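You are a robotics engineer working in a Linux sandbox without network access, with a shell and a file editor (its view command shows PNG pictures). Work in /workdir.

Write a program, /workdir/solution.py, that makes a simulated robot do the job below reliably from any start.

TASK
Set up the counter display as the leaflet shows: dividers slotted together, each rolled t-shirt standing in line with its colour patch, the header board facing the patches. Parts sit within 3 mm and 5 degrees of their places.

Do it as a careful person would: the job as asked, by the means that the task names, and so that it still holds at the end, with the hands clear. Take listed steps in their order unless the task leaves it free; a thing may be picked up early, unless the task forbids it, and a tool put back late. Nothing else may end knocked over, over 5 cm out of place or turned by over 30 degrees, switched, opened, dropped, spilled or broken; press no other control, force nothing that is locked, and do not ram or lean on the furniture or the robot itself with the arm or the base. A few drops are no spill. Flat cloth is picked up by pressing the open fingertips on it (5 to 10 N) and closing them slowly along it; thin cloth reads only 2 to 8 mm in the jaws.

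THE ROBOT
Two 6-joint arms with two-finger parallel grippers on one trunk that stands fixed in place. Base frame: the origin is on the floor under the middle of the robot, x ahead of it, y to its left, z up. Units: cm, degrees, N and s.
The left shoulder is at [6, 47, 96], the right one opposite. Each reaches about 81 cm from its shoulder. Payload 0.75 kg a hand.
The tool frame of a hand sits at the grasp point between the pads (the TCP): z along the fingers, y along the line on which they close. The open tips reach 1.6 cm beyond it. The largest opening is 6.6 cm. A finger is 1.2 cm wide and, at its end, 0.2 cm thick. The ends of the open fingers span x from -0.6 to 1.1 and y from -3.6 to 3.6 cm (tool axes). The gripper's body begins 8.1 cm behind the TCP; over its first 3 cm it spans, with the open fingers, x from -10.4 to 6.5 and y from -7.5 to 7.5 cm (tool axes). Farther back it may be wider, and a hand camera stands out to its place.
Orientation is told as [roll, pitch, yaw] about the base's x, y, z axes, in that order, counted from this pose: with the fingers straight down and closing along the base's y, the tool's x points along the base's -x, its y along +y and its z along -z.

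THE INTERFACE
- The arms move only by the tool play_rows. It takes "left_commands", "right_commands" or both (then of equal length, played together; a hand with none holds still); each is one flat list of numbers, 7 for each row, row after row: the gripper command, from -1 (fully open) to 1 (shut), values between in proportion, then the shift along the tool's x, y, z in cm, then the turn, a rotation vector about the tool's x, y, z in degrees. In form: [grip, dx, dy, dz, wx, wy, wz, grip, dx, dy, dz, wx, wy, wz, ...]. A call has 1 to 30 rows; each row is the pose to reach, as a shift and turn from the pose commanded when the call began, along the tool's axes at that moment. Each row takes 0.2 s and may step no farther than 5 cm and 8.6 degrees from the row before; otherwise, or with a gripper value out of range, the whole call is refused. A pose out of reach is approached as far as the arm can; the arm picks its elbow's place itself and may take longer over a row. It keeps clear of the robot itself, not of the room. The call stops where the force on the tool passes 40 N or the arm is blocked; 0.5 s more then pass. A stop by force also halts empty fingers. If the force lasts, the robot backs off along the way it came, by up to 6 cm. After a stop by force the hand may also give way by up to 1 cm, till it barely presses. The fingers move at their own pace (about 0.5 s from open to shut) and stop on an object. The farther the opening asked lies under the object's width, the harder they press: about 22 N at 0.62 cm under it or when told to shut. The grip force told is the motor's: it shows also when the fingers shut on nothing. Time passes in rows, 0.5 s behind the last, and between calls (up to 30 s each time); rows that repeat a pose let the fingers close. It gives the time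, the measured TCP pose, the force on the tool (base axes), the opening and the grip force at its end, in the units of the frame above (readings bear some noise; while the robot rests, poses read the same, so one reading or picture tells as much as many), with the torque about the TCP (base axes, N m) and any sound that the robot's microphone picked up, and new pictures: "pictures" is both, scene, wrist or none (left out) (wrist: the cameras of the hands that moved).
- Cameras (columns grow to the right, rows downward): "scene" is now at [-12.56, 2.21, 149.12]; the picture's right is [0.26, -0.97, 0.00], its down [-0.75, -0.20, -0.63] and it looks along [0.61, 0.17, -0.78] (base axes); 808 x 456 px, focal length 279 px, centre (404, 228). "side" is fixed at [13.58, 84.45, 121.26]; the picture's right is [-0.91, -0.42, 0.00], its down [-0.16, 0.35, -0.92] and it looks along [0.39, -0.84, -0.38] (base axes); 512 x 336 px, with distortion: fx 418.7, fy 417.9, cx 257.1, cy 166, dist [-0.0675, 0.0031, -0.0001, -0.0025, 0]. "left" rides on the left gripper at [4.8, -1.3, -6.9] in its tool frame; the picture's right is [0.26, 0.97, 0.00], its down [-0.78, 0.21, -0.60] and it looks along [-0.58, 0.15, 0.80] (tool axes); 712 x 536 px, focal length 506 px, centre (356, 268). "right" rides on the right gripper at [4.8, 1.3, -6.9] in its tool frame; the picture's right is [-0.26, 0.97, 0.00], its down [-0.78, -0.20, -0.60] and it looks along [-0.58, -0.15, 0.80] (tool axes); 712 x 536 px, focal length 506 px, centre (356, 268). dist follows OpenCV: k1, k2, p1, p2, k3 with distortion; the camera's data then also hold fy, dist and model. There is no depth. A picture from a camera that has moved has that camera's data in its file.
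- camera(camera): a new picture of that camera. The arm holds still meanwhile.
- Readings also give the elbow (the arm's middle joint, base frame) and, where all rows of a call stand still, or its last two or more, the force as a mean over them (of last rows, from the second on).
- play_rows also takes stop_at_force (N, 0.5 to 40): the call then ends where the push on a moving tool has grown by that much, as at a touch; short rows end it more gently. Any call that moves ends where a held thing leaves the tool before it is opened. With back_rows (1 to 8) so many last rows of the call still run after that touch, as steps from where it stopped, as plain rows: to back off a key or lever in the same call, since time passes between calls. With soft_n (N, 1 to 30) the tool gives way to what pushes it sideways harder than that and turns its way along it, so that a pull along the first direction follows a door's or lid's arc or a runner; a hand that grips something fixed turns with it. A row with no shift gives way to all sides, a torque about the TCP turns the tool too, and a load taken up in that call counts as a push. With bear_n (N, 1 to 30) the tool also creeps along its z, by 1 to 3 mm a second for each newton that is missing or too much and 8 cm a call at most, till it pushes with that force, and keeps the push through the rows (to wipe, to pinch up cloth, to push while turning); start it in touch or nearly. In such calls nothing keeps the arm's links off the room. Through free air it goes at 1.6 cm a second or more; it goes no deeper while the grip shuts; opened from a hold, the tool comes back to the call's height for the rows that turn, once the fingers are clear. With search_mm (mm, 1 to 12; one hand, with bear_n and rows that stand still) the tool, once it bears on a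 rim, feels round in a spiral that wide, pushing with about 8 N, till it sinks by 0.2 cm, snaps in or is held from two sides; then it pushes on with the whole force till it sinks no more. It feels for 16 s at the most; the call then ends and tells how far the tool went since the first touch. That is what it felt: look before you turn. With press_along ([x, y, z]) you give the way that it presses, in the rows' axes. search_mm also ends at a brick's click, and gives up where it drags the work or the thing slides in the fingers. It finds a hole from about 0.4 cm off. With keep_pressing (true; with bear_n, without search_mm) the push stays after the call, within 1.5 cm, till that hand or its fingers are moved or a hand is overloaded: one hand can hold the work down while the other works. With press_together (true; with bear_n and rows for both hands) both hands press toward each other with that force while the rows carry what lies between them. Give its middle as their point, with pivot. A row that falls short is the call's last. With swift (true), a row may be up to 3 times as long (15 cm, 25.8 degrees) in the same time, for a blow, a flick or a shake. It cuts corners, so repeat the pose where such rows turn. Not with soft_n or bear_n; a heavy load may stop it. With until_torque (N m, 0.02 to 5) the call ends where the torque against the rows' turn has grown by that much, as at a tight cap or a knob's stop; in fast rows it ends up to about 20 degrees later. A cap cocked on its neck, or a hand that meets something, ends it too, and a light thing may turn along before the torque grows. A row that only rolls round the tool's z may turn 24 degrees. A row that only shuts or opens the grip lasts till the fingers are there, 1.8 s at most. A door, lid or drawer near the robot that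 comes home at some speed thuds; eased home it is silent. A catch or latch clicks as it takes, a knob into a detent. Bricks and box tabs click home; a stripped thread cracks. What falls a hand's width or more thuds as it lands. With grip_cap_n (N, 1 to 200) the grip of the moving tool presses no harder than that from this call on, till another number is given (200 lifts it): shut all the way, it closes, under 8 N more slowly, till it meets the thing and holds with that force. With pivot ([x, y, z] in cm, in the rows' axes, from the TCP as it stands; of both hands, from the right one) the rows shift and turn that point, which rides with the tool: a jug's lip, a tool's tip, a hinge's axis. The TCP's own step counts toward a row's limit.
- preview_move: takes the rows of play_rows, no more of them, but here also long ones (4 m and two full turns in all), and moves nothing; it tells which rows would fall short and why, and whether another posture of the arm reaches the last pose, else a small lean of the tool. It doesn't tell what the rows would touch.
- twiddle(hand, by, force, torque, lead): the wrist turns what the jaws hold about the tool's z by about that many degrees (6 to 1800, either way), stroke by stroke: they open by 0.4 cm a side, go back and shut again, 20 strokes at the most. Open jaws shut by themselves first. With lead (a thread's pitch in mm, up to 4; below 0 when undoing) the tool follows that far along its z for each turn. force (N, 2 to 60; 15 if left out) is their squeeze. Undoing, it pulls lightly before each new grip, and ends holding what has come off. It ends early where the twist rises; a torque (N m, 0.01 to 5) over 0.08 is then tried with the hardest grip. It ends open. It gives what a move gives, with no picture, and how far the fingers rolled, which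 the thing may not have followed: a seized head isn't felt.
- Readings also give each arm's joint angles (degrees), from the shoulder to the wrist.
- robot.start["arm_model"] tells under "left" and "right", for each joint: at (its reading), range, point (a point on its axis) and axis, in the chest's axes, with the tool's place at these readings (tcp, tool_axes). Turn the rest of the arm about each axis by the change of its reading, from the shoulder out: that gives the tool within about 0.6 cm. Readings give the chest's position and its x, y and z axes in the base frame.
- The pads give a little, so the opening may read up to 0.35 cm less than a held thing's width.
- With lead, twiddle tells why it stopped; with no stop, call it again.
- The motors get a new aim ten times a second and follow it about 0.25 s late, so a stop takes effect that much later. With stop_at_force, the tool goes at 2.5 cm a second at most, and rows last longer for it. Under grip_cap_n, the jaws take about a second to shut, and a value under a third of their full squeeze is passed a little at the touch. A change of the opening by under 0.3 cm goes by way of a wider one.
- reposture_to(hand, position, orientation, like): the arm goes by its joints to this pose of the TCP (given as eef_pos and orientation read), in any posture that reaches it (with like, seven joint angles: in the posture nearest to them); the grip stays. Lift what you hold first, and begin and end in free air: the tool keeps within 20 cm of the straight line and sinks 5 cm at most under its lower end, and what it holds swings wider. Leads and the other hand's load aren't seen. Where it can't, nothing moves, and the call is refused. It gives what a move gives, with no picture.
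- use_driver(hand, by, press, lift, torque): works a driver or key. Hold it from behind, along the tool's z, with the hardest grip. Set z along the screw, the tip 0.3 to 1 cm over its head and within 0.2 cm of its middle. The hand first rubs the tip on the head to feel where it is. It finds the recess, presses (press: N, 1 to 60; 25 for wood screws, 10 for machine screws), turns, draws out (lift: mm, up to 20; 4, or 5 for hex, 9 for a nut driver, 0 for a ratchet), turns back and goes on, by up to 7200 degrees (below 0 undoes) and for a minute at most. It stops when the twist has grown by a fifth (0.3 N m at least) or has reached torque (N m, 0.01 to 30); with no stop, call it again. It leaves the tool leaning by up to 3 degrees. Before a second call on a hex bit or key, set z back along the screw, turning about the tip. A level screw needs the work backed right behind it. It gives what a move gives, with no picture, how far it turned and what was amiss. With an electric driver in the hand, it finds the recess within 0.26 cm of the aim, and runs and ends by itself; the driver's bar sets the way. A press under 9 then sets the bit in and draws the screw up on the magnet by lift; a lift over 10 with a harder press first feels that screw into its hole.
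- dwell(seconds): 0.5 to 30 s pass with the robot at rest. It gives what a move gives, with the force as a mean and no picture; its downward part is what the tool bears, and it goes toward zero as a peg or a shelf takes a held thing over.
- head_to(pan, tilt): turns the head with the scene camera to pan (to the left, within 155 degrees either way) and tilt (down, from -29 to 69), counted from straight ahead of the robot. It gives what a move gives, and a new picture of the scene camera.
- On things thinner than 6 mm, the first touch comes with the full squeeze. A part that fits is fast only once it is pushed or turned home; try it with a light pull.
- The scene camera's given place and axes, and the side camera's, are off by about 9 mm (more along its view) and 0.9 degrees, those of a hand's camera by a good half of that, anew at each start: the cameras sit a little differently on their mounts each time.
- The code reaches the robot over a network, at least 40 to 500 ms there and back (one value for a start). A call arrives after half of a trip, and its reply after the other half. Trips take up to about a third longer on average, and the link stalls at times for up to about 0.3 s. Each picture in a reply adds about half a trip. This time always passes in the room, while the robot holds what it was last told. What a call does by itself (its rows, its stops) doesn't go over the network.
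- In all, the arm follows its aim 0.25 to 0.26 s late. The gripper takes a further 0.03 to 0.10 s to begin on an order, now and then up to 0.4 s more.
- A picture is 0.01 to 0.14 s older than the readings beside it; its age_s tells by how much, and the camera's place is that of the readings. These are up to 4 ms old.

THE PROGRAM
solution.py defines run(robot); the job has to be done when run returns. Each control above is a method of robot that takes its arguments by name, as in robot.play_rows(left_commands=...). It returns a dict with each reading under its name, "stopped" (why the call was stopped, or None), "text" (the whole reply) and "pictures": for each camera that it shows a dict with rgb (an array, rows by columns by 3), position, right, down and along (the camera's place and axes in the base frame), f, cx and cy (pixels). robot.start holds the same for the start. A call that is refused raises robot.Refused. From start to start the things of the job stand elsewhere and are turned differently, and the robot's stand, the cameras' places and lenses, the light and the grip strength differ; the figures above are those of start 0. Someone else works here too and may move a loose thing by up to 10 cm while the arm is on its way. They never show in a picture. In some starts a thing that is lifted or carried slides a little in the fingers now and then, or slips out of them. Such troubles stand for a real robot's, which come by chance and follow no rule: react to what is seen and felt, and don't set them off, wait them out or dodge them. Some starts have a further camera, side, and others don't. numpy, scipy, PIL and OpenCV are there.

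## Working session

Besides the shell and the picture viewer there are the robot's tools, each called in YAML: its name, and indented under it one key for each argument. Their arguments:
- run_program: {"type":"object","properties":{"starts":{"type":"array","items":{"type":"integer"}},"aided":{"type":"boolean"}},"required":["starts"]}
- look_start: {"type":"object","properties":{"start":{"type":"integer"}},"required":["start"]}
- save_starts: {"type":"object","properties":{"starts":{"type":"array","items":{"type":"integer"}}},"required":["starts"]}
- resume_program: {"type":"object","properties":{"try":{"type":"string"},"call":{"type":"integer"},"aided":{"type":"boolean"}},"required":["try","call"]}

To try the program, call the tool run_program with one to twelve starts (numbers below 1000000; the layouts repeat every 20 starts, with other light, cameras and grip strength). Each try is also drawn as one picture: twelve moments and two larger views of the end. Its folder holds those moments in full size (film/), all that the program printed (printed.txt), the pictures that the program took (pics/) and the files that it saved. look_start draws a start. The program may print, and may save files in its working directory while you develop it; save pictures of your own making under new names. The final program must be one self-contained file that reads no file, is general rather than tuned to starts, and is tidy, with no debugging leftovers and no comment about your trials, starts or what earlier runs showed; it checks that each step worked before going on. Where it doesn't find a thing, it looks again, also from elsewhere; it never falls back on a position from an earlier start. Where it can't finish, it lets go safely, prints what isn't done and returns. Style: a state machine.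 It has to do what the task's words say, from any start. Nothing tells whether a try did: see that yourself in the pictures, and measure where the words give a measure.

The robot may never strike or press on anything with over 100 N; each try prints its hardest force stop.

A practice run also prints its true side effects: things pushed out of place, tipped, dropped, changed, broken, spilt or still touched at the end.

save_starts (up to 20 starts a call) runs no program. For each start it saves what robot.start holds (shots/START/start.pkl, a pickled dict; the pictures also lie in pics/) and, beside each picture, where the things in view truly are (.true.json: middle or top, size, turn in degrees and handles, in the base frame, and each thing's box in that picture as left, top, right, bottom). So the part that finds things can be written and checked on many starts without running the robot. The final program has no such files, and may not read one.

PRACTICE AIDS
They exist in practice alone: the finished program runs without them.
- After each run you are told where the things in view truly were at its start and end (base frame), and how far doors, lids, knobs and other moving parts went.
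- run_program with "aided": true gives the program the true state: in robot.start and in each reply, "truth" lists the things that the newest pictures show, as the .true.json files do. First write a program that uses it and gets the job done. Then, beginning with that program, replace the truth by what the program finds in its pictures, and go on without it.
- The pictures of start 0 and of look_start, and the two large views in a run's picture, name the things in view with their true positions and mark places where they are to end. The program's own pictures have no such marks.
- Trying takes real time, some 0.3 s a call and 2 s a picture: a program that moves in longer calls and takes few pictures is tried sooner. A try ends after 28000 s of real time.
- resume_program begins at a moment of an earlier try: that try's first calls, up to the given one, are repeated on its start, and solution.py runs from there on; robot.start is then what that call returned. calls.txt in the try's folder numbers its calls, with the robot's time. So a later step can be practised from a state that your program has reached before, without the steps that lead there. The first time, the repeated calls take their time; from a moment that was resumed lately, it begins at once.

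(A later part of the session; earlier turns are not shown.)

```bash
cd /workdir && cat src/d_motion.py src/e_plan.py
```

```text
# ---------------------------------------------------------------- moving the arms

ROWS, ROW_LENGTH = 30, 3.8
SAG = np.radians([[0, 0, 0, 0], [-0.0098, 0, -0.0207, 0.0203], [0, -0.0133, -0.0038, -0.0459],
                  [0, 0, -0.0682, -0.0256], [0, 0, -0.0457, -0.0273], [0, 0, 0, 0]])
FRICTION = np.radians([0.294, 0, 0.385, 0.109, 0.082, 0.33])
FRICTION_PER_LEVER = np.radians([0, 0.015, 0, 0, 0, 0])


class Stopped(Exception):
    """The robot ended a move early."""


def between(A, B, share):
    """A tool pose on the way from A to B; the wrist goes straight and so stays in reach."""
    start, end = A @ pose(WRIST), B @ pose(WRIST)
    d = share * gap(end, start)
    return pose(start[:3, 3] + d[:3], rotate(d[3:]) @ start[:3, :3]) @ pose(-WRIST)


def way_length(A, B):
    """In cm, with a turn counted by how far it swings the hand."""
    d = gap(B, A)
    return max(norm(d[:3]), 33 * norm(d[3:]))


class Driver:
    """Moves one arm to true poses, leading its soft joints by their sag and friction."""

    def __init__(self, robot, arm, arms):
        self.robot, self.arm, self.arms = robot, arm, arms
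        self.command, self.opening = None, OPEN
        self.heading, self.bias = np.zeros(6), np.zeros((2, 6))

    def note(self, reply):
        for arm in self.arms:
            arm.read(reply)
        return reply

    def lead(self, q, heading):
        """The pose to command so that the joints stop at q when moving in the given directions."""
        tool, axes, points = self.arm.chain(q)
        hand = apply(tool, -12 * Z)
        levers = np.array([np.cross(Z, axes) @ p for p in (points[2], points[4], hand)]).T
        levers -= (np.cross(Z, axes) * points).sum(1)[:, None]
        levers = np.c_[-levers, np.cross(Z, axes) @ tool[:3, 0]]
        friction = FRICTION + FRICTION_PER_LEVER * np.abs(levers[:, 2])
        bias = (self.bias * [1 + heading, 1 - heading]).mean(0)
        return self.arm.chain(q + (SAG * levers).sum(1) + friction * heading + bias)[0]

    def anchor(self, lift=0.0):
        """Commands an absolute pose where the tool is, since rows count from the last command."""
        arm = self.arm
        T = self.lead(arm.solve(raised(arm.chain(arm.q)[0], lift), arm.q), np.zeros(6))
        orientation = Rotation.from_matrix(T[:3, :3] @ FINGERS_DOWN).as_euler('xyz', degrees=True)
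        self.note(self.robot.reposture_to(hand=arm.name, position=T[:3, 3].tolist(), orientation=orientation.tolist(),
                                          like=np.insert(np.degrees(arm.q), 2, 0).tolist()))
        self.command = T

    def play(self, commands, picture=False):
        poses = []
        for last, T in zip([self.command] + commands, commands):
            count = int(way_length(last, T) / ROW_LENGTH) + 1
            poses += [between(last, T, (i + 1) / count) for i in range(count)]
        while len(poses) > ROWS:
            self.send(poses[:ROWS])
            poses = poses[ROWS:]
        return self.send(poses, picture)

    def send(self, commands, picture=False):
        rows = []
        for T in commands:
            d = gap(inv(self.command) @ T, np.eye(4))
            rows += [1 - 2 * self.opening / OPEN, *d[:3], *np.degrees(d[3:])]
        options = {self.arm.name + '_commands': [float(v) for v in rows], 'pictures': 'wrist' if picture else 'none'}
        reply = self.note(self.robot.play_rows(**options))
        self.command = commands[-1]
        if reply['stopped']:
            self.anchor()
            raise Stopped(reply['stopped'])
        return View(reply['pictures'][self.arm.name], self.arm, self.arms) if picture else None

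    def look(self):
        return self.play([self.command], picture=True)

    def grip(self, opening):
        self.opening = float(np.clip(opening, 0, OPEN))
        self.play([self.command] * 3)

    def move(self, *goals, pace=2.3, sway=0.0, picture=False):
        """Goes through the goals, easing in and out of each.

        pace is in cm a row; sway is how far the fingers swing from side to side on the way."""
        arm, commands = self.arm, []
        at, q, self.heading = arm.tool(), arm.q, np.zeros(6)
        for goal in goals:
            stages = int(way_length(at, goal) / pace / 23) + 1
            for end in [between(at, goal, (i + 1) / stages) for i in range(stages)]:
                leg, count = [], int(way_length(at, end) / pace) + 3
                for t in np.arange(1, count + 1) / count:
                    T = between(at, end, t if sway else t * t * (3 - 2 * t))
                    phase = 2 * np.pi * t * round(count / 6)
                    swing = rotate(sway / norm(WRIST) * np.array([np.sin(phase), 0.4 * np.sin(2 * phase), 0]))
                    ahead = arm.angles(T @ pose(WRIST, swing) @ pose(-WRIST), q)
                    self.heading, q = np.clip(self.heading + (ahead - q) / np.radians(0.04), -1, 1), ahead
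                    leg.append(self.lead(q, self.heading))
                if len(commands) + len(leg) > 26:
                    self.play(commands)
                    commands = []
                commands, at = commands + leg, end
        return self.play(commands + commands[-1:] * 3 + [self.lead(q, np.zeros(6))], picture)

    def settle(self, goal, tolerance):
        """After a move through free air: learns from what is left of the way, and takes it out.

        Returns whether the tool has come near enough to go on."""
        arm = self.arm
        for attempt in range(5):
            if attempt:
                self.move(goal)
            left = arm.angles(goal, arm.q) - arm.q
            self.bias += 0.45 * left * np.clip([self.heading, -self.heading], 0, 1)
            self.bias = np.clip(self.bias, -0.015, 0.015)
            miss = gap(goal, arm.tool())
            trace('  settle', _dg(miss), np.degrees(left), self.heading)
            off = max(norm(miss[:2]), abs(miss[2]) / 2, 12 * norm(miss[3:]))
            if off < tolerance * (1 + attempt // 3 / 2):
                break
        return off < tolerance + 0.2


# ---------------------------------------------------------------- planning

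HOVER, HEADROOM = 1.5, 2.2


class Place:
    """Where a part belongs, in the tray's frame.  lead_in is how far ahead of that the middle of its opening lies."""

    def __init__(self, kind, x, y, yaw=0, column=None, lead_in=0.0):
        self.kind, self.column = kind, column
        self.T = pose([x, y, TRAY_FLOOR]) @ turn(Z, yaw)
        self.aim = pose(lead_in * X) @ self.T
        self.setbacks = 0

    def __str__(self):
        return '%s at (%.1f, %.1f) in the tray' % (self.kind, *self.T[:2, 3])


def leaflet():
    """The leaflet's steps, each as a list of places."""
    return [[Place('long divider', GRID_X + s * PITCH / 2, 0) for s in (1, -1)],
            [Place('short divider', GRID_X, s * PITCH, 90) for s in (1, 0, -1)],
            [Place('t-shirt', GRID_X + s * PITCH, y, column=c) for c, y in enumerate(COLUMNS) for s in (1, 0, -1)],
            [Place('header board', HEADER_X, 0, lead_in=-0.12)]]


def alike_turns(kind):
    """The turns about its upright axis after which a part fits its place as before."""
    return {'t-shirt': range(0, 360, 10), 'header board': [0]}.get(kind, [0, 180])


def misfit(part, target):
    """How far (cm) and by how many degrees a part is from a pose."""
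    T, middle = part.pose(), part.shape.height / 2 * Z
    if part.kind == 't-shirt':
        angle = np.arccos(min(abs(T[:3, 2] @ target[:3, 2]), 1))
    else:
        angle = min(norm(gap(T, target @ turn(Z, a))[3:]) for a in alike_turns(part.kind))
    return norm(apply(T, middle) - apply(target, middle)), np.degrees(angle)


def thickness(kind):
    return 2 * ROLL_RADIUS if kind == 't-shirt' else BOARD


def approach_width(kind):
    return OPEN if kind == 't-shirt' else 2.6


def release_width(kind):
    return thickness(kind) + 0.8


@lru_cache(maxsize=None)
def grips(kind):
    """Ways to pinch a part near its top, cheapest first: cost and tool pose in the part's frame.

    Deep ones cost less, since they still hold after a slide."""
    shape, ways = SHAPES[kind], []
    if kind == 't-shirt':
        for tilt, depth in product(range(0, 41, 4), (2.7, 1.9)):
            ways.append(((tilt / 20) ** 2 + 2.7 - depth, pose((shape.height - depth) * Z) @ leaning(0, tilt)))
    else:
        alongs = np.arange(-1, shape.length / 2 - 1.5, 0.5)
        for side, tilt, along, depth in product((1, -1), range(0, 66, 5), alongs, (2.6, 2.1, 1.6, 1.1)):
            if kind != 'long divider' or abs(along - PITCH * round(along / PITCH)) > 0.9:
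                grip = pose([0, side * along, shape.height - depth]) @ leaning(-90 * side, tilt)
                ways.append((tilt / 20 + (along / 3) ** 2 / 2 + 2 * (2.6 - depth) ** 2, grip))
    return sorted(((cost, grip @ pose(-PADS)) for cost, grip in ways), key=lambda way: way[0])


def bounds(shape, T):
    corners = apply(T, shape.corners)
    return corners.min(0), corners.max(0)


def separation(a, A, b, B):
    """About how far shape a at A is from shape b at B; negative if they overlap."""
    M = inv(B) @ A
    return min(b.distance(apply(M, a.skin)).min(), a.distance(apply(inv(M), b.skin)).min())


class Move:
    """One arm takes a part at source with a grip and brings it to target."""

    def __init__(self, cost, arm, part, grip, source, target):
        self.cost, self.arm, self.part = cost, arm, part
        self.grip, self.source, self.target = grip, source, target


class Planner:
    """Chooses grips and ways that are in reach and clear of the things in the world."""

    def __init__(self, world, tray):
        self.world, self.tray = world, tray

    def floor(self):
        return self.tray.T[2, 3]

    def resting(self, skip=None):
        things = [t for t in self.world.things if t is not skip and not t.holder]
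        return [(t.shape, t.pose(), *bounds(t.shape, t.pose())) for t in things]

    def room(self, movers, obstacles, plenty=2.0):
        """The least distance, up to plenty, from the moving shapes to obstacles and counter."""
        for shape, T in movers:
            low, high = bounds(shape, T)
            plenty = min(plenty, low[2] - self.floor())
            for other, at, other_low, other_high in obstacles:
                if max((low - other_high).max(), (other_low - high).max()) < plenty:
                    plenty = min(plenty, separation(shape, T, other, at))
        return plenty

    def room_for(self, part):
        return self.room([(part.shape, raised(part.pose(), 0.5))], self.resting(part))

    def hand(self, arm, tool, width):
        return [(finger_shape(round(width, 1)), tool), (arm.body, tool)]

    def clear_lift(self, part, T):
        """How far a part at T has to rise to be above everything next to it."""
        low, high = bounds(part.shape, T)
        tops = [top[2] for _, _, foot, top in self.resting(part)
                if max((low - top)[:2].max(), (foot - high)[:2].max()) < 2.0]
        return max(tops + [self.floor() + 1.2]) + HOVER - low[2]

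    def stance(self, arm, poses, grip, width, lift, obstacles):
        """The cost of the best of these alike poses for holding a part with a grip, and that pose."""
        rated, best = [], (np.inf, None)
        for T in poses:
            tool = T @ grip
            swing = wrap(bearing(np.cross(tool[:3, 1], Z)) - bearing(tool[:3, 3] - arm.shoulder))
            if tool[2, 2] < 0 and abs(swing) < 100 and max(arm.stretch(tool), arm.stretch(raised(tool, lift))) < REACH:
                rated.append(((swing / 70) ** 2, T))
        for cost, T in sorted(rated, key=lambda entry: entry[0]):
            tool = T @ grip
            if cost < best[0]:
                cost += max(arm.strain(tool), arm.strain(raised(tool, lift)))
            if cost < best[0]:
                hands = self.hand(arm, tool, width) + self.hand(arm, tool @ pose(-3 * Z), width)
                room = self.room(hands, obstacles, 1.0)
                cost += ((1 - room) / 0.4) ** 2 if room > 0.1 else np.inf
            if cost < best[0]:
                best = cost, T
        return best

    def best_move(self, arm, part, source, target):
        """The cheapest way for an arm to bring a part from source to target, or None."""
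        obstacles, best = self.resting(part), None
        turns = [turn(Z, angle) for angle in alike_turns(part.kind)]
        ends = [([T @ t for t in turns], width, self.clear_lift(part, T))
                for T, width in ((target, release_width(part.kind)), (source, approach_width(part.kind)))]
        for cost, grip in grips(part.kind):
            chosen = []
            for poses, width, lift in ends:
                if cost < (best.cost if best else np.inf):
                    extra, T = self.stance(arm, poses, grip, width, lift, obstacles)
                    cost += extra
                    chosen.append(T)
            if cost < (best.cost if best else np.inf) and separation(arm.body, grip, part.shape, np.eye(4)) > 0.3:
                best = Move(cost, arm, part, grip, chosen[1], chosen[0])
        return best

    def cheapest(self, parts, target):
        moves = [self.best_move(arm, part, part.pose(), target) for part in parts for arm in self.world.arms]
        return min(filter(None, moves), key=lambda move: move.cost, default=None)

    def allows(self, arm, part, target):
        """Whether an arm can set down at target the part that it holds, as it now sits in the fingers."""
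        tool = target @ inv(part.T)
        hand = self.hand(arm, tool, release_width(part.kind))
        return arm.strain(tool) < np.inf and self.room(hand, self.resting(), 1.0) > -0.2

    def relay(self, parts, ground):
        """A move to a free spot near both shoulders, within the ground that the things covered at first."""
        spots = [pose([x, y, self.floor()]) for x, y in product(np.arange(*COUNTER_X, 0.5), np.arange(-20, 20))
                 if (ground @ [x, y, 1]).max() < 0.5]
        spots.sort(key=lambda T: max(norm(T[:2, 3] - arm.shoulder[:2]) for arm in self.world.arms))
        obstacles = self.resting()
        free = next((T for T in spots if self.room([(parts[0].shape, raised(T, 2.0))], obstacles) >= 1.9), None)
        return None if free is None else self.cheapest(parts, free)

    def within_reach(self, arm, T, origin=None):
        """T, drawn towards the shoulder till it is in easy reach, or no farther out than the pose it is reached from."""
        reach = max(REACH - 1, 0 if origin is None else arm.stretch(origin) + 0.01)
        inward = (arm.shoulder - apply(T, WRIST)) * [1, 1, 0]
        poses = (pose(inward * share) @ T for share in np.arange(0, 0.7, 0.002))
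        return next((near for near in poses if arm.stretch(near) < reach), T)

    def withdrawn(self, arm, T, distance):
        """A tool pose drawn back along the fingers."""
        return self.within_reach(arm, T @ pose(-distance * Z), T)

    def way(self, arm, goal, width, load=None):
        """Tool poses that lead up, across and down to a goal, over whatever stands between."""
        start, obstacles = arm.tool(), self.resting()
        for height in max(start[2, 3], goal[2, 3]) + np.arange(0, 15):
            up, down = (self.within_reach(arm, raised(T, height - T[2, 3]), T) for T in (start, goal))
            tools = [between(up, down, t) for t in np.linspace(0, 1, int(way_length(up, down) / 1.5) + 2)]
            movers = (self.hand(arm, T, width) + ([(load.shape, T @ load.T)] if load else []) for T in tools)
            if all(self.room(shapes, obstacles, HEADROOM) >= HEADROOM for shapes in movers):
                break
        return [T for T, end in ((up, start), (down, goal)) if way_length(T, end) > 0.3] + [goal]

    def viewpoint(self, arm, point, swing, tilt, roll, distance):
        """A tool pose, well above the things, whose camera has a point in the clear part of its picture."""
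        R = leaning(bearing(point - arm.shoulder) + arm.side * swing, tilt, roll)
        sight = np.array([-0.47, 0.13 * arm.side, 0.87])
        T = pose(point) @ R @ pose(-arm.mount.T[:3, 3] - distance * sight)
        return self.within_reach(arm, raised(T, max(0, self.floor() + 22 - T[2, 3])))
```

```bash
cd /workdir && cat src/g_job.py src/z_debug.py
```

```text
# ---------------------------------------------------------------- the job

# Viewpoints: how far beyond the tray and to the arm's own side of it the hand looks, swing, tilt, roll, distance.
REST_VIEW = (0, 0, 0, 25, 0, 43)
TRAY_VIEWS = [REST_VIEW, (0, 0, -28, 2, 0, 30), (0, 0, 25, 18, 10, 30),
              (0, 10, -45, 20, -10, 36), (0, 13, 15, -5, 0, 40)]
SUPPLY_VIEWS = [(-4, 28, -40, 5, 0, 38), (-6, 28, 5, -8, 0, 42), (-4, 28, 35, 12, 0, 38)]
FURTHER_VIEWS = [(-14, 20, 0, -5, 0, 40), (-14, 4, -20, 5, 0, 40), (-6, 40, 20, 0, 0, 42), (6, 26, 0, 10, 0, 42)]

PATIENCE = 5  # setbacks at one place before the job is given up
NUDGED = spread([0.08, 0.08, 0], [0, 0, 0.25])
ENTRY = TRAY_HEIGHT - TRAY_FLOOR
# The way down into the tray: height of the part's foot over its place, pace and sway.
ROLL_STAGES = [(ENTRY - 1.2, 0.4, 0), (-0.1, 0.6, 0)]
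BOARD_STAGES = [(ENTRY - 0.9, 0.075, 0.17), (ENTRY - 2.4, 0.15, 0.12), (1.5, 0.18, 0.12), (-0.05, 0.18, 0.12)]


class Job:
    """Each state is a method that does one step, checks it, and returns the next state.

    find_tray -> survey -> choose -> reach -> grasp -> carry -> align -> insert -> seat -> release -> choose ...
    After each of the leaflet's steps comes inspect, and at the end finish -> report.
    A step that fails leads to recover, search or put_back.
    """

    def __init__(self, robot):
        self.robot = robot
        self.arms = [Arm(name, robot.start) for name in ('left', 'right')]
        self.drivers = {arm: Driver(robot, arm, self.arms) for arm in self.arms}
        self.world, self.tray = World(self.arms), Thing('tray', np.eye(4))
        self.world.add(self.tray, spread(2, [0, 0, 1.5]))
        self.first_belief = self.world.belief.snapshot()
        self.steps = leaflet()
        self.places = sum(self.steps, [])
        self.planner = Planner(self.world, self.tray)
        self.scout = Scout(self.world, self.planner, self.places)
        self.place = self.places[0]
        self.ground = self.move = self.arm = self.driver = self.part = None

    def run(self, state=None):
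        state = state or self.find_tray
        while state:
            try:
                state = state()
            except (Stopped, self.robot.Refused) as why:
                hopeless = state == self.finish or self.place.setbacks > PATIENCE + 2
                state = self.setback(why, self.report if hopeless else self.recover)

    # ---- helpers

    def setback(self, why, state):
        print('%s: %s' % (self.place, why))
        trace('SETBACK', self.place, why)
        self.place.setbacks += 1
        return state

    def exhausted(self):
        return self.place.setbacks > PATIENCE

    def other(self, arm):
        return next(a for a in self.arms if a is not arm)

    def load(self, arm):
        return next((t for t in self.world.things if t.holder is arm), None)

    def holds(self):
        """Whether the jaws are as far apart as the part is thick."""
        width = thickness(self.part.kind)
        return -0.2 - width / 15 < self.arm.width - width < 0.3

    def fits(self, part, place, tolerance=None):
        """Whether a part is in a place.  A margin is kept, which shrinks with each setback."""
        if (part.kind, part.column) != (place.kind, place.column):
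            return False
        distance, angle = misfit(part, self.tray.T @ place.T)
        return max(distance / 0.3, angle / 5) < (tolerance or 0.75 + 0.1 * place.setbacks)

    def empty(self, places, tolerance=None):
        return [place for place in places if not any(self.fits(t, place, tolerance) for t in self.world.things)]

    def target(self):
        return self.tray.T @ self.aim if self.into_tray else self.aim

    def over_target(self, height):
        return raised(self.target(), height) @ inv(self.part.T)

    def lag(self, height):
        """By how much the higher end of the held part stands above this height over its target."""
        miss = gap(self.part.pose(), raised(self.target(), height))
        return miss[2] + norm(miss[3:5]) * self.part.shape.length / 2

    def travel(self, arm, goal, picture=False):
        driver = self.drivers[arm]
        return driver.move(*self.planner.way(arm, goal, max(arm.width, driver.opening), self.load(arm)), picture=picture)

    def viewpoint(self, arm, ahead, aside, *view):
        return self.planner.viewpoint(arm, self.tray.T[:3, 3] + [ahead, arm.side * aside, 6], *view)

    def look_from(self, arm, view):
        return self.travel(arm, self.viewpoint(arm, *view), picture=True)

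    def rest(self, arm):
        """Takes an arm out of the way, to where its camera overlooks the tray."""
        goal = self.viewpoint(arm, *REST_VIEW)
        if way_length(arm.tool(), goal) > 3:
            self.travel(arm, goal)
        if self.drivers[arm].opening < OPEN and not self.load(arm):
            self.drivers[arm].grip(OPEN)

    def tour(self, viewpoints):
        """Looks with each free hand, follows the tray, and forgets the parts that aren't where they were."""
        world, views = self.world, []
        for arm in self.arms:
            self.rest(arm)
        for arm in [a for a in self.arms if not self.load(a)]:
            for viewpoint in viewpoints:
                views.append(self.look_from(arm, viewpoint))
                world.belief.widen(self.tray, NUDGED)
                if not shows(world.absorb(views[-1], world.things), self.tray) and viewpoint in TRAY_VIEWS:
                    if self.scout.locate_tray(views[-1:], [self.planner.floor()], spread([0.5, 0.5, 0], [0, 0, 2])):
                        world.belief.reset(self.tray, 6 * NUDGED)
                        world.absorb(views[-1], [self.tray])
            self.rest(arm)
        for part in [t for t in world.things if not t.holder and any(t.kind == step[0].kind for step in self.steps)]:
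            share, count = world.support(views, part)
            trace('check', part.kind, part.pose()[:3, 3], share, count)
            if share < 0.45 and count > 100:
                world.things.remove(part)
        return views

    def watch(self, *slides):
        """The free hand looks for the held part, allowing for larger and larger slides in the fingers.

        Returns whether both the part and the tray are seen."""
        world, part = self.world, self.part
        view, before = self.drivers[self.other(self.arm)].look(), world.belief.snapshot()
        about_pads = adjoint(inv(part.T) @ pose(PADS))
        for slide in slides:
            doubt = about_pads @ spread([0.2 * slide, 0.02, 0.2 * slide], [0.3, 2 * slide, 0.3]) @ about_pads.T
            if part.kind == 't-shirt':
                doubt[5] = doubt[:, 5] = 0
            world.belief.widen(part, doubt)
            world.belief.widen(self.tray, NUDGED)
            seen = world.absorb(view, [self.tray, part])
            if shows(seen, self.tray) and shows(seen, part):
                return True
            world.belief.restore(before)
            if seen.get(part, (0, 0))[1] < 60:
                break
        return False

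    def let_go(self, tray):
        """Opens the fingers a little and draws them back.  Returns the hand's view from there."""
        part, driver = self.part, self.driver
        part.put(part.pose(), tray=tray)
        self.world.belief.reset(part, spread(0.15, [1, 1, 0 if part.kind == 't-shirt' else 1]))
        driver.grip(release_width(part.kind))
        driver.move(self.planner.withdrawn(self.arm, self.arm.tool(), 3.5), pace=0.8)
        driver.opening = approach_width(part.kind)
        return driver.move(self.planner.withdrawn(self.arm, self.arm.tool(), 5.5), picture=True)

    # ---- states: finding the things

    def find_tray(self):
        """Finds the tray roughly with the head's camera."""
        if self.exhausted():
            return self.report
        self.world.belief.restore(self.first_belief)
        del self.world.things[1:]
        for driver in self.drivers.values():
            driver.anchor()
        for pan in (0, 25, -25):
            view = View(self.robot.head_to(pan=pan, tilt=50)['pictures']['scene'], None, self.arms)
            if self.scout.locate_tray([view], (70, 76, 82), spread([2, 0.8, 2.5], [0, 0, 2])):
                return self.survey
        for arm in self.arms:
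            self.drivers[arm].move(pose(5 * arm.side * Y) @ arm.tool())
        return self.setback('the tray is not in sight', self.find_tray)

    def survey(self):
        """Calibrates each arm on the tray and finds the parts."""
        world, views, supply = self.world, [], []
        for arm in self.arms:
            self.rest(arm)
        for arm in self.arms:
            views += [self.look_from(arm, viewpoint) for viewpoint in TRAY_VIEWS]
            if world.calibrate(views[-len(TRAY_VIEWS):], self.tray) < 0.6:
                self.rest(arm)
                return self.setback('the %s hand does not make out the tray' % arm.name, self.find_tray)
            for viewpoint in SUPPLY_VIEWS:
                views.append(self.look_from(arm, viewpoint))
                world.absorb(views[-1], [self.tray], enough=0.68)
            supply += views[-len(SUPPLY_VIEWS):]
            self.rest(arm)
        self.scout.learn_colours(views)
        self.scout.detect(supply)
        world.belief.reset(self.tray, spread(0, 0))
        for arm in self.arms:
            arm.doubt(world.belief, 2.0)
        world.refine(views)
        self.ground = ConvexHull(np.vstack([apply(t.T, t.shape.corners)[:, :2] for t in world.things])).equations
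        return self.search if self.scout.missing() else self.choose

    def search(self):
        """Looks the whole counter over for what is missing or has been moved."""
        if not self.exhausted():
            self.scout.detect(self.tour(TRAY_VIEWS[:3] + SUPPLY_VIEWS + FURTHER_VIEWS))
        if self.part and self.part.holder:
            return self.carry
        if self.scout.missing() and not self.exhausted():
            return self.setback('not all parts are found', self.search)
        return self.choose

    # ---- states: moving one part

    def choose(self):
        """Picks the next place, and the part, arm and grip for it.  What sits wrongly in the tray comes first."""
        if self.exhausted():
            return self.finish
        step = self.steps[0]
        empty = self.empty(step)
        if not empty:
            return self.inspect
        loose = [t for t in self.world.things if t.kind == step[0].kind and not any(self.fits(t, p) for p in step)]
        parts = [t for t in loose if t.tray][:1]
        if parts:
            self.place = min((p for p in empty if p.column == parts[0].column), key=lambda p: norm(gap(p.T, parts[0].T)[:3]))
            self.setback('it is %.2f cm and %.1f degrees off' % misfit(parts[0], self.tray.T @ self.place.T), None)
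        else:
            self.place = empty[0]
            parts = [t for t in loose if t.column == self.place.column]
        if not parts:
            return self.search
        move = self.planner.cheapest(parts, self.tray.T @ self.place.aim)
        self.into_tray = move is not None
        if not move and self.place.kind == 't-shirt':
            move = self.planner.relay(parts, self.ground)
        if not move:
            return self.setback('there is no way to bring it there', self.search)
        self.move, self.part, self.arm, self.driver = move, move.part, move.arm, self.drivers[move.arm]
        self.aim = inv(self.tray.T) @ move.target if self.into_tray else move.target
        self.grip = inv(self.part.pose()) @ move.source @ move.grip
        return self.reach

    def reach(self):
        """Brings the hand near the part, and checks that the part and those around it are still there."""
        part = self.part
        self.rest(self.other(self.arm))
        self.driver.opening = approach_width(part.kind)
        view = self.travel(self.arm, self.planner.withdrawn(self.arm, part.pose() @ self.grip, 8), picture=True)
        self.world.belief.widen(part, 0.2 * standing(part.kind))
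        seen = self.world.absorb(view, [part])
        if not shows(seen, part) or any(share < 0.25 and count > 60 for t, (share, count) in seen.items() if not t.tray):
            return self.setback('a part is not where it was', self.search)
        return self.grasp

    def grasp(self):
        """Pinches the part and lifts it clear of its neighbours."""
        part, driver = self.part, self.driver
        goal = part.pose() @ self.grip
        self.move.source = goal @ inv(self.move.grip)
        lift = self.planner.clear_lift(part, self.move.source)
        driver.move(goal, pace=1.2)
        if not driver.settle(goal, 0.22 if part.kind == 't-shirt' else 0.15):
            return self.setback('the hand does not get to the part', self.recover)
        driver.grip(0)
        if not self.holds():
            return self.setback('the fingers have missed the part', self.recover)
        part.put(self.move.source, holder=self.arm)
        part.T = pose(-Y * apply(part.T, inv(part.T)[:3, 3] * Z)[1]) @ part.T
        self.world.belief.reset(part, spread(0.05, [0.6, 0.6, 0 if part.kind == 't-shirt' else 0.6]))
        driver.move(raised(goal, lift), pace=1.2)
        return self.carry

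    def carry(self):
        if not self.holds():
            return self.setback('the part has slipped out', self.recover)
        if self.exhausted():
            return self.put_back
        if not self.planner.allows(self.arm, self.part, self.target()):
            return self.setback('this grip no longer suits the place', self.put_back)
        self.hover = self.planner.clear_lift(self.part, self.target())
        self.travel(self.arm, self.over_target(self.hover))
        return self.align

    def align(self):
        """Measures how the part sits in the fingers, and brings it just over its opening."""
        if not self.holds():
            return self.carry
        if not self.watch(2, 6, 12):
            return self.setback('the part is not seen over the tray', self.search)
        self.world.absorb(self.driver.look(), [self.tray, self.part])
        if not self.planner.allows(self.arm, self.part, self.target()):
            return self.carry
        goal = self.over_target(ENTRY * self.into_tray + 0.6)
        self.driver.move(goal, pace=0.8)
        if self.into_tray and not self.driver.settle(goal, 0.18 if self.part.kind == 't-shirt' else 0.1):
            self.driver.move(self.over_target(self.hover), pace=0.8)
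            return self.setback('the part does not get over its place', self.carry)
        return self.insert

    def insert(self):
        """Lowers the part in stages, and backs out if it catches."""
        stages = ROLL_STAGES if self.part.kind == 't-shirt' else BOARD_STAGES
        for height, pace, sway in stages if self.into_tray else [(-0.1, 0.3, 0)]:
            self.driver.move(self.over_target(height), pace=pace, sway=sway)
            if not self.holds():
                return self.carry
            seen = self.watch(1, 5)
            lag = self.lag(height)
            trace('down', height, seen, 'lag', lag, 'part', _dg(gap(self.part.pose(), raised(self.target(), height))), 'tray', self.tray.T[:3, 3], bearing(self.tray.T[:3, 0]), 'w', self.arm.width)
            if lag > 0.7:
                self.driver.move(self.over_target(height + lag), self.over_target(self.hover), pace=0.3, sway=0.12)
                return self.setback('the part catches on its way in', self.carry)
        return self.seat if self.into_tray else self.release

    def seat(self):
        """Pushes a board home, or sets a roll down anew till it is in the middle of its cell."""
        shift = np.zeros(3)
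        for tolerance in (0.12, 0.13, 0.15, 0.18):
            miss = gap(self.part.pose(), self.target())[:3] * [1, 1, 0]
            trace('seat', miss, self.lag(0))
            if self.part.kind == 't-shirt' and norm(miss) > tolerance:
                shift -= 0.4 * miss
                self.driver.move(*[pose(shift) @ self.over_target(height) for height in (1.2, -0.1)], pace=0.5)
            elif self.part.kind != 't-shirt' and self.lag(0) > 0.1 + tolerance:
                self.driver.move(self.over_target(-0.3), pace=0.05, sway=0.1)
                self.watch(1)
        return self.release

    def release(self):
        """Lets go, and measures with both hands' cameras where the part has ended up."""
        world, part = self.world, self.part
        views = [self.let_go(self.tray if self.into_tray else None), self.drivers[self.other(self.arm)].look()]
        world.belief.widen(self.tray, NUDGED)
        seen = [shows(world.absorb(view, [self.tray, part]), part) for view in views[::-1]]
        trace('placed', part.kind, seen, misfit(part, self.target()), _dg(gap(part.pose(), self.target())))
        return self.choose if any(seen) else self.setback('the part is not seen where it was set down', self.search)

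    def inspect(self):
        """Measures the parts of one of the leaflet's steps again, since each may have nudged the others."""
        step = self.steps[0]
        for part in self.world.things:
            if part.kind == step[0].kind:
                self.world.belief.widen(part, spread(0.08, [0.4, 0.4, 0 if part.kind == 't-shirt' else 0.4]))
        self.tour(TRAY_VIEWS[:3])
        trace('inspected', [min(misfit(t, self.tray.T @ p.T) for t in self.world.things) for p in step])
        if not self.empty(step):
            self.steps.pop(0)
        return self.choose if self.steps else self.finish

    # ---- states: when something has gone wrong, and the end

    def recover(self):
        """Gets the hand clear after a stop or a miss, and goes on with the part if it still has it."""
        if self.ground is None:
            return self.find_tray
        part, arm = self.part, self.arm
        if part and part.holder and self.holds():
            self.driver.move(raised(arm.tool(), self.planner.clear_lift(part, part.pose())), pace=0.5)
            return self.carry
        if part and part.holder:
            self.lose(part)
        if part and arm.tool()[2, 3] < self.planner.floor() + 20:
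            self.driver.grip(approach_width(part.kind))
            self.driver.move(self.planner.withdrawn(arm, arm.tool(), 8), pace=1.0)
        return self.search

    def lose(self, part):
        """A dropped part is first looked for in the place or the stand that it was over."""
        ends = ((self.target(), self.tray if self.into_tray else None), (self.move.source, None))
        for T, tray in ends:
            if norm(gap(part.pose(), T)[:2]) < 1.5:
                part.put(T, tray=tray)
                self.world.belief.reset(part, standing(part.kind))
                return
        part.put(part.pose())
        self.world.things.remove(part)

    def put_back(self):
        """Sets the held part down where it came from."""
        part, source = self.part, self.move.source
        over = raised(source, self.planner.clear_lift(part, source)) @ inv(part.T)
        self.travel(self.arm, over)
        self.driver.settle(over, 0.1)
        self.driver.move(source @ inv(part.T), pace=0.2, sway=0.1)
        self.let_go(self.tray if source[2, 3] > self.planner.floor() + 0.3 else None)
        return self.choose

    def finish(self):
        for arm in self.arms:
            self.rest(arm)
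        return self.report

    def report(self):
        for place in self.empty(self.places, tolerance=1):
            print('Not done:', place)
        return None


def run(robot):
    Job(robot).run()


# ---- development only
import pickle as _pk, time as _tm, os as _os, traceback as _tb
_LOG = []
_OUT = []
_DIR = '.'
STOP_AFTER = None
def _fmt(a):
    if isinstance(a, (float, np.floating)): return '%.2f' % a
    if isinstance(a, (np.ndarray, list, tuple)): return '[' + ' '.join(_fmt(x) for x in a) + ']'
    return str(a)
def trace(*a):
    _OUT.append('%3d ' % len(_LOG) + ' '.join(_fmt(x) for x in a))
def _dg(d): return np.r_[d[:3], np.degrees(d[3:])]
def _name(t): return t.kind[:2] + ('' if t.column is None else str(t.column)) + ('*' if t.holder else '')
def draw(world, view, things=None, s=1, hands=False):
    im = cv2.resize(view.rgb[:, :, ::-1].copy(), None, fx=s, fy=s, interpolation=cv2.INTER_CUBIC)
    def dot(p, c): cv2.circle(im, tuple(np.round(((p + .5) * s - .5) * 16).astype(int)), 14, c, -1, cv2.LINE_AA, 4)
    for t in things or world.things:
        u, n, _ = view.slopes(*world.outline(view, t)); d = view.edge_distance(u, n)
        for p, k in zip(u, d): dot(p, (0, 255, 0) if k < 1.5 else (0, 0, 255))
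    if hands:
        for a in world.arms:
            for sh in [finger_shape(view.widths[a])] + [a.body] * (a is not view.arm):
                l = apply(inv(view.camera()) @ a.tool(view.q[a]), sh.skin)
                for p in view.pixels(l[l[:, 2] > 1]):
                    if np.abs(p).max() < 2000: dot(p, (255, 255, 0))
    return cv2.rotate(im, cv2.ROTATE_180) if view.arm else im
_absorb = World.absorb
_vinit = View.__init__
def _vi(self, *a): _vinit(self, *a); self.call = len(_LOG)
View.__init__ = _vi
def _abs(self, view, first=(), **k):
    t0 = _tm.process_time(); c0 = view.camera(); p0 = [t.T for t in first]
    seen = _absorb(self, view, first, **k)
    trace(' look', view.call, view.arm.name[0], 'cam %.2f' % norm(gap(view.camera(), c0)[:3]), ' '.join('%s:%.2f/%d' % (_name(t), *seen[t]) for t in seen if (t in first and len(first) < 4) or seen[t][0] < .62 or t.kind == 'tray'),
          *[_dg(gap(t.T, p)) for t, p in zip(first, p0) if (t.kind != 'tray' and len(first) < 4) or norm(gap(t.T, p)) > 0.05], '%.1fs' % (_tm.process_time() - t0))
    _os.makedirs(_DIR + '/ov', exist_ok=True)
    cv2.imwrite(_DIR + '/ov/%03d.jpg' % view.call, draw(self, view, hands=True), [1, 88])
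    return seen
World.absorb = _abs
class _Rec:
    def __init__(s, r): s.r = r; s.start = r.start; s.Refused = r.Refused
    def __getattr__(s, n):
        def f(**k):
            if n == 'play_rows' and _ARMED: rep = _drop(s.r, k)
            else: rep = getattr(s.r, n)(**k)
            _LOG.append((n, k, {**rep, 'pictures': {c: {a: b for a, b in p.items() if a != 'rgb'} for c, p in (rep.get('pictures') or {}).items()}}))
            if rep.get('stopped'): trace('STOPPED', rep['stopped'])
            return rep
        return f
_ARMED = []
DROP = None
def _drop(r, k):
    key = [n for n in k if n.endswith('_commands')][0]; rows = np.reshape(k[key], (-1, 7)); row = min(_ARMED.pop(), len(rows) - 4)
    rows = rows[:row + 3].copy(); rows[row:, 0] = 1 - 2 * (thickness(JOB.part.kind) + 0.35) / OPEN
    trace('DROP at row', row, rows[row, 1:4]); r.play_rows(**{key: rows.ravel().tolist()})
    rep = dict(r.play_rows(**{key: [1, 0, 0, 0, 0, 0, 0] * 3})); rep['stopped'] = 'dropped on purpose'
    return rep
SAVE_AT = ('choose', 'align', 'search')
RESUME = None
def _save(job, state, path):
    class P(_pk.Pickler):
        def persistent_id(s, o):
            if isinstance(o, _Rec): return ('robot',)
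            if isinstance(o, View): return ('none',)
            if isinstance(o, type) and globals().get(o.__name__) is o and o is not Rotation: return ('class', o.__name__)
            for k, v in SHAPES.items():
                if o is v: return ('shape', k)
    with open(path, 'wb') as f: P(f).dump((job, state))
def _load(path, rec):
    class U(_pk.Unpickler):
        def persistent_load(s, p): return rec if p[0] == 'robot' else None if p[0] == 'none' else globals()[p[1]] if p[0] == 'class' else SHAPES[p[1]]
    return U(open(path, 'rb')).load()
def _wrap(name):
    f = getattr(Job, name)
    def g(self, *a, **k):
        if name in SAVE_AT and _DIR == '.':
            _os.makedirs('st', exist_ok=True); _save(self, name, 'st/%03d.pkl' % len(_LOG))
        if name == 'carry' and DROP:
            row = DROP(self)
            if row is not None: _ARMED.append(row)
        nx = f(self, *a, **k)
        if name == 'choose' and getattr(nx, '__name__', '') == 'reach':
            m = self.move; tl = [T @ m.grip for T in (m.source, m.target)]
            trace('== plan', m.arm.name, _name(m.part), m.source[:3, 3], '->', m.target[:3, 3], 'cost', m.cost, 'tilt %.0f' % np.degrees(np.arccos(-m.grip[2, 2])), 'grip', m.grip[:3, 3], 'yaw', [bearing(np.cross(T[:3, 1], Z)) for T in tl], 'str', [m.arm.stretch(T) for T in tl], 'q', *[' '.join('%.0f' % a for a in np.degrees(m.arm.angles(T, m.arm.zero))[1:5]) + ';' for T in tl])
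        elif name not in ('reach', 'align', 'release', 'insert', 'seat', 'grasp'):
            trace(name, '->', getattr(nx, '__name__', None), 't=%.0f' % _LOG[-1][2].get('time_s', 0), *(['w', self.move.arm.width] if self.move else []))
        if STOP_AFTER and STOP_AFTER(self, name): return None
        return nx
    g.__name__ = name
    setattr(Job, name, g)
for _n in STATES: _wrap(_n)
def run(robot):
    global JOB
    rec = _Rec(robot)
    if RESUME:
        job, state = _load(RESUME, rec); JOB = job; _LOG.extend([('old', {}, {'pictures': {}})] * int(RESUME.split('/')[-1][:-4]))
        for k, v in vars(Job(rec) if set(robot.start.get('pictures', ())) >= {'left', 'right'} and 'arm_model' in robot.start else job).items(): vars(job).setdefault(k, v)
    else: job = JOB = Job(rec); state = None
    try: job.run(getattr(job, state)) if state else job.run()
    except Exception: trace(_tb.format_exc()); print(_tb.format_exc()[-600:])
    for t in job.world.things: trace('end', _name(t), t.pose()[:3, 3], bearing(t.pose()[:3, 0]))
    if _DIR == '.': _pk.dump((robot.start, _LOG), open('log.pkl', 'wb'))
    open(_DIR + '/trace.txt', 'w').write('\n'.join(_OUT) + '\n')
    print('calls', len(_LOG), 'done', sum(any(job.fits(t, p) for t in job.world.things) for p in job.places), 'cpu %.0f' % _tm.process_time())
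```

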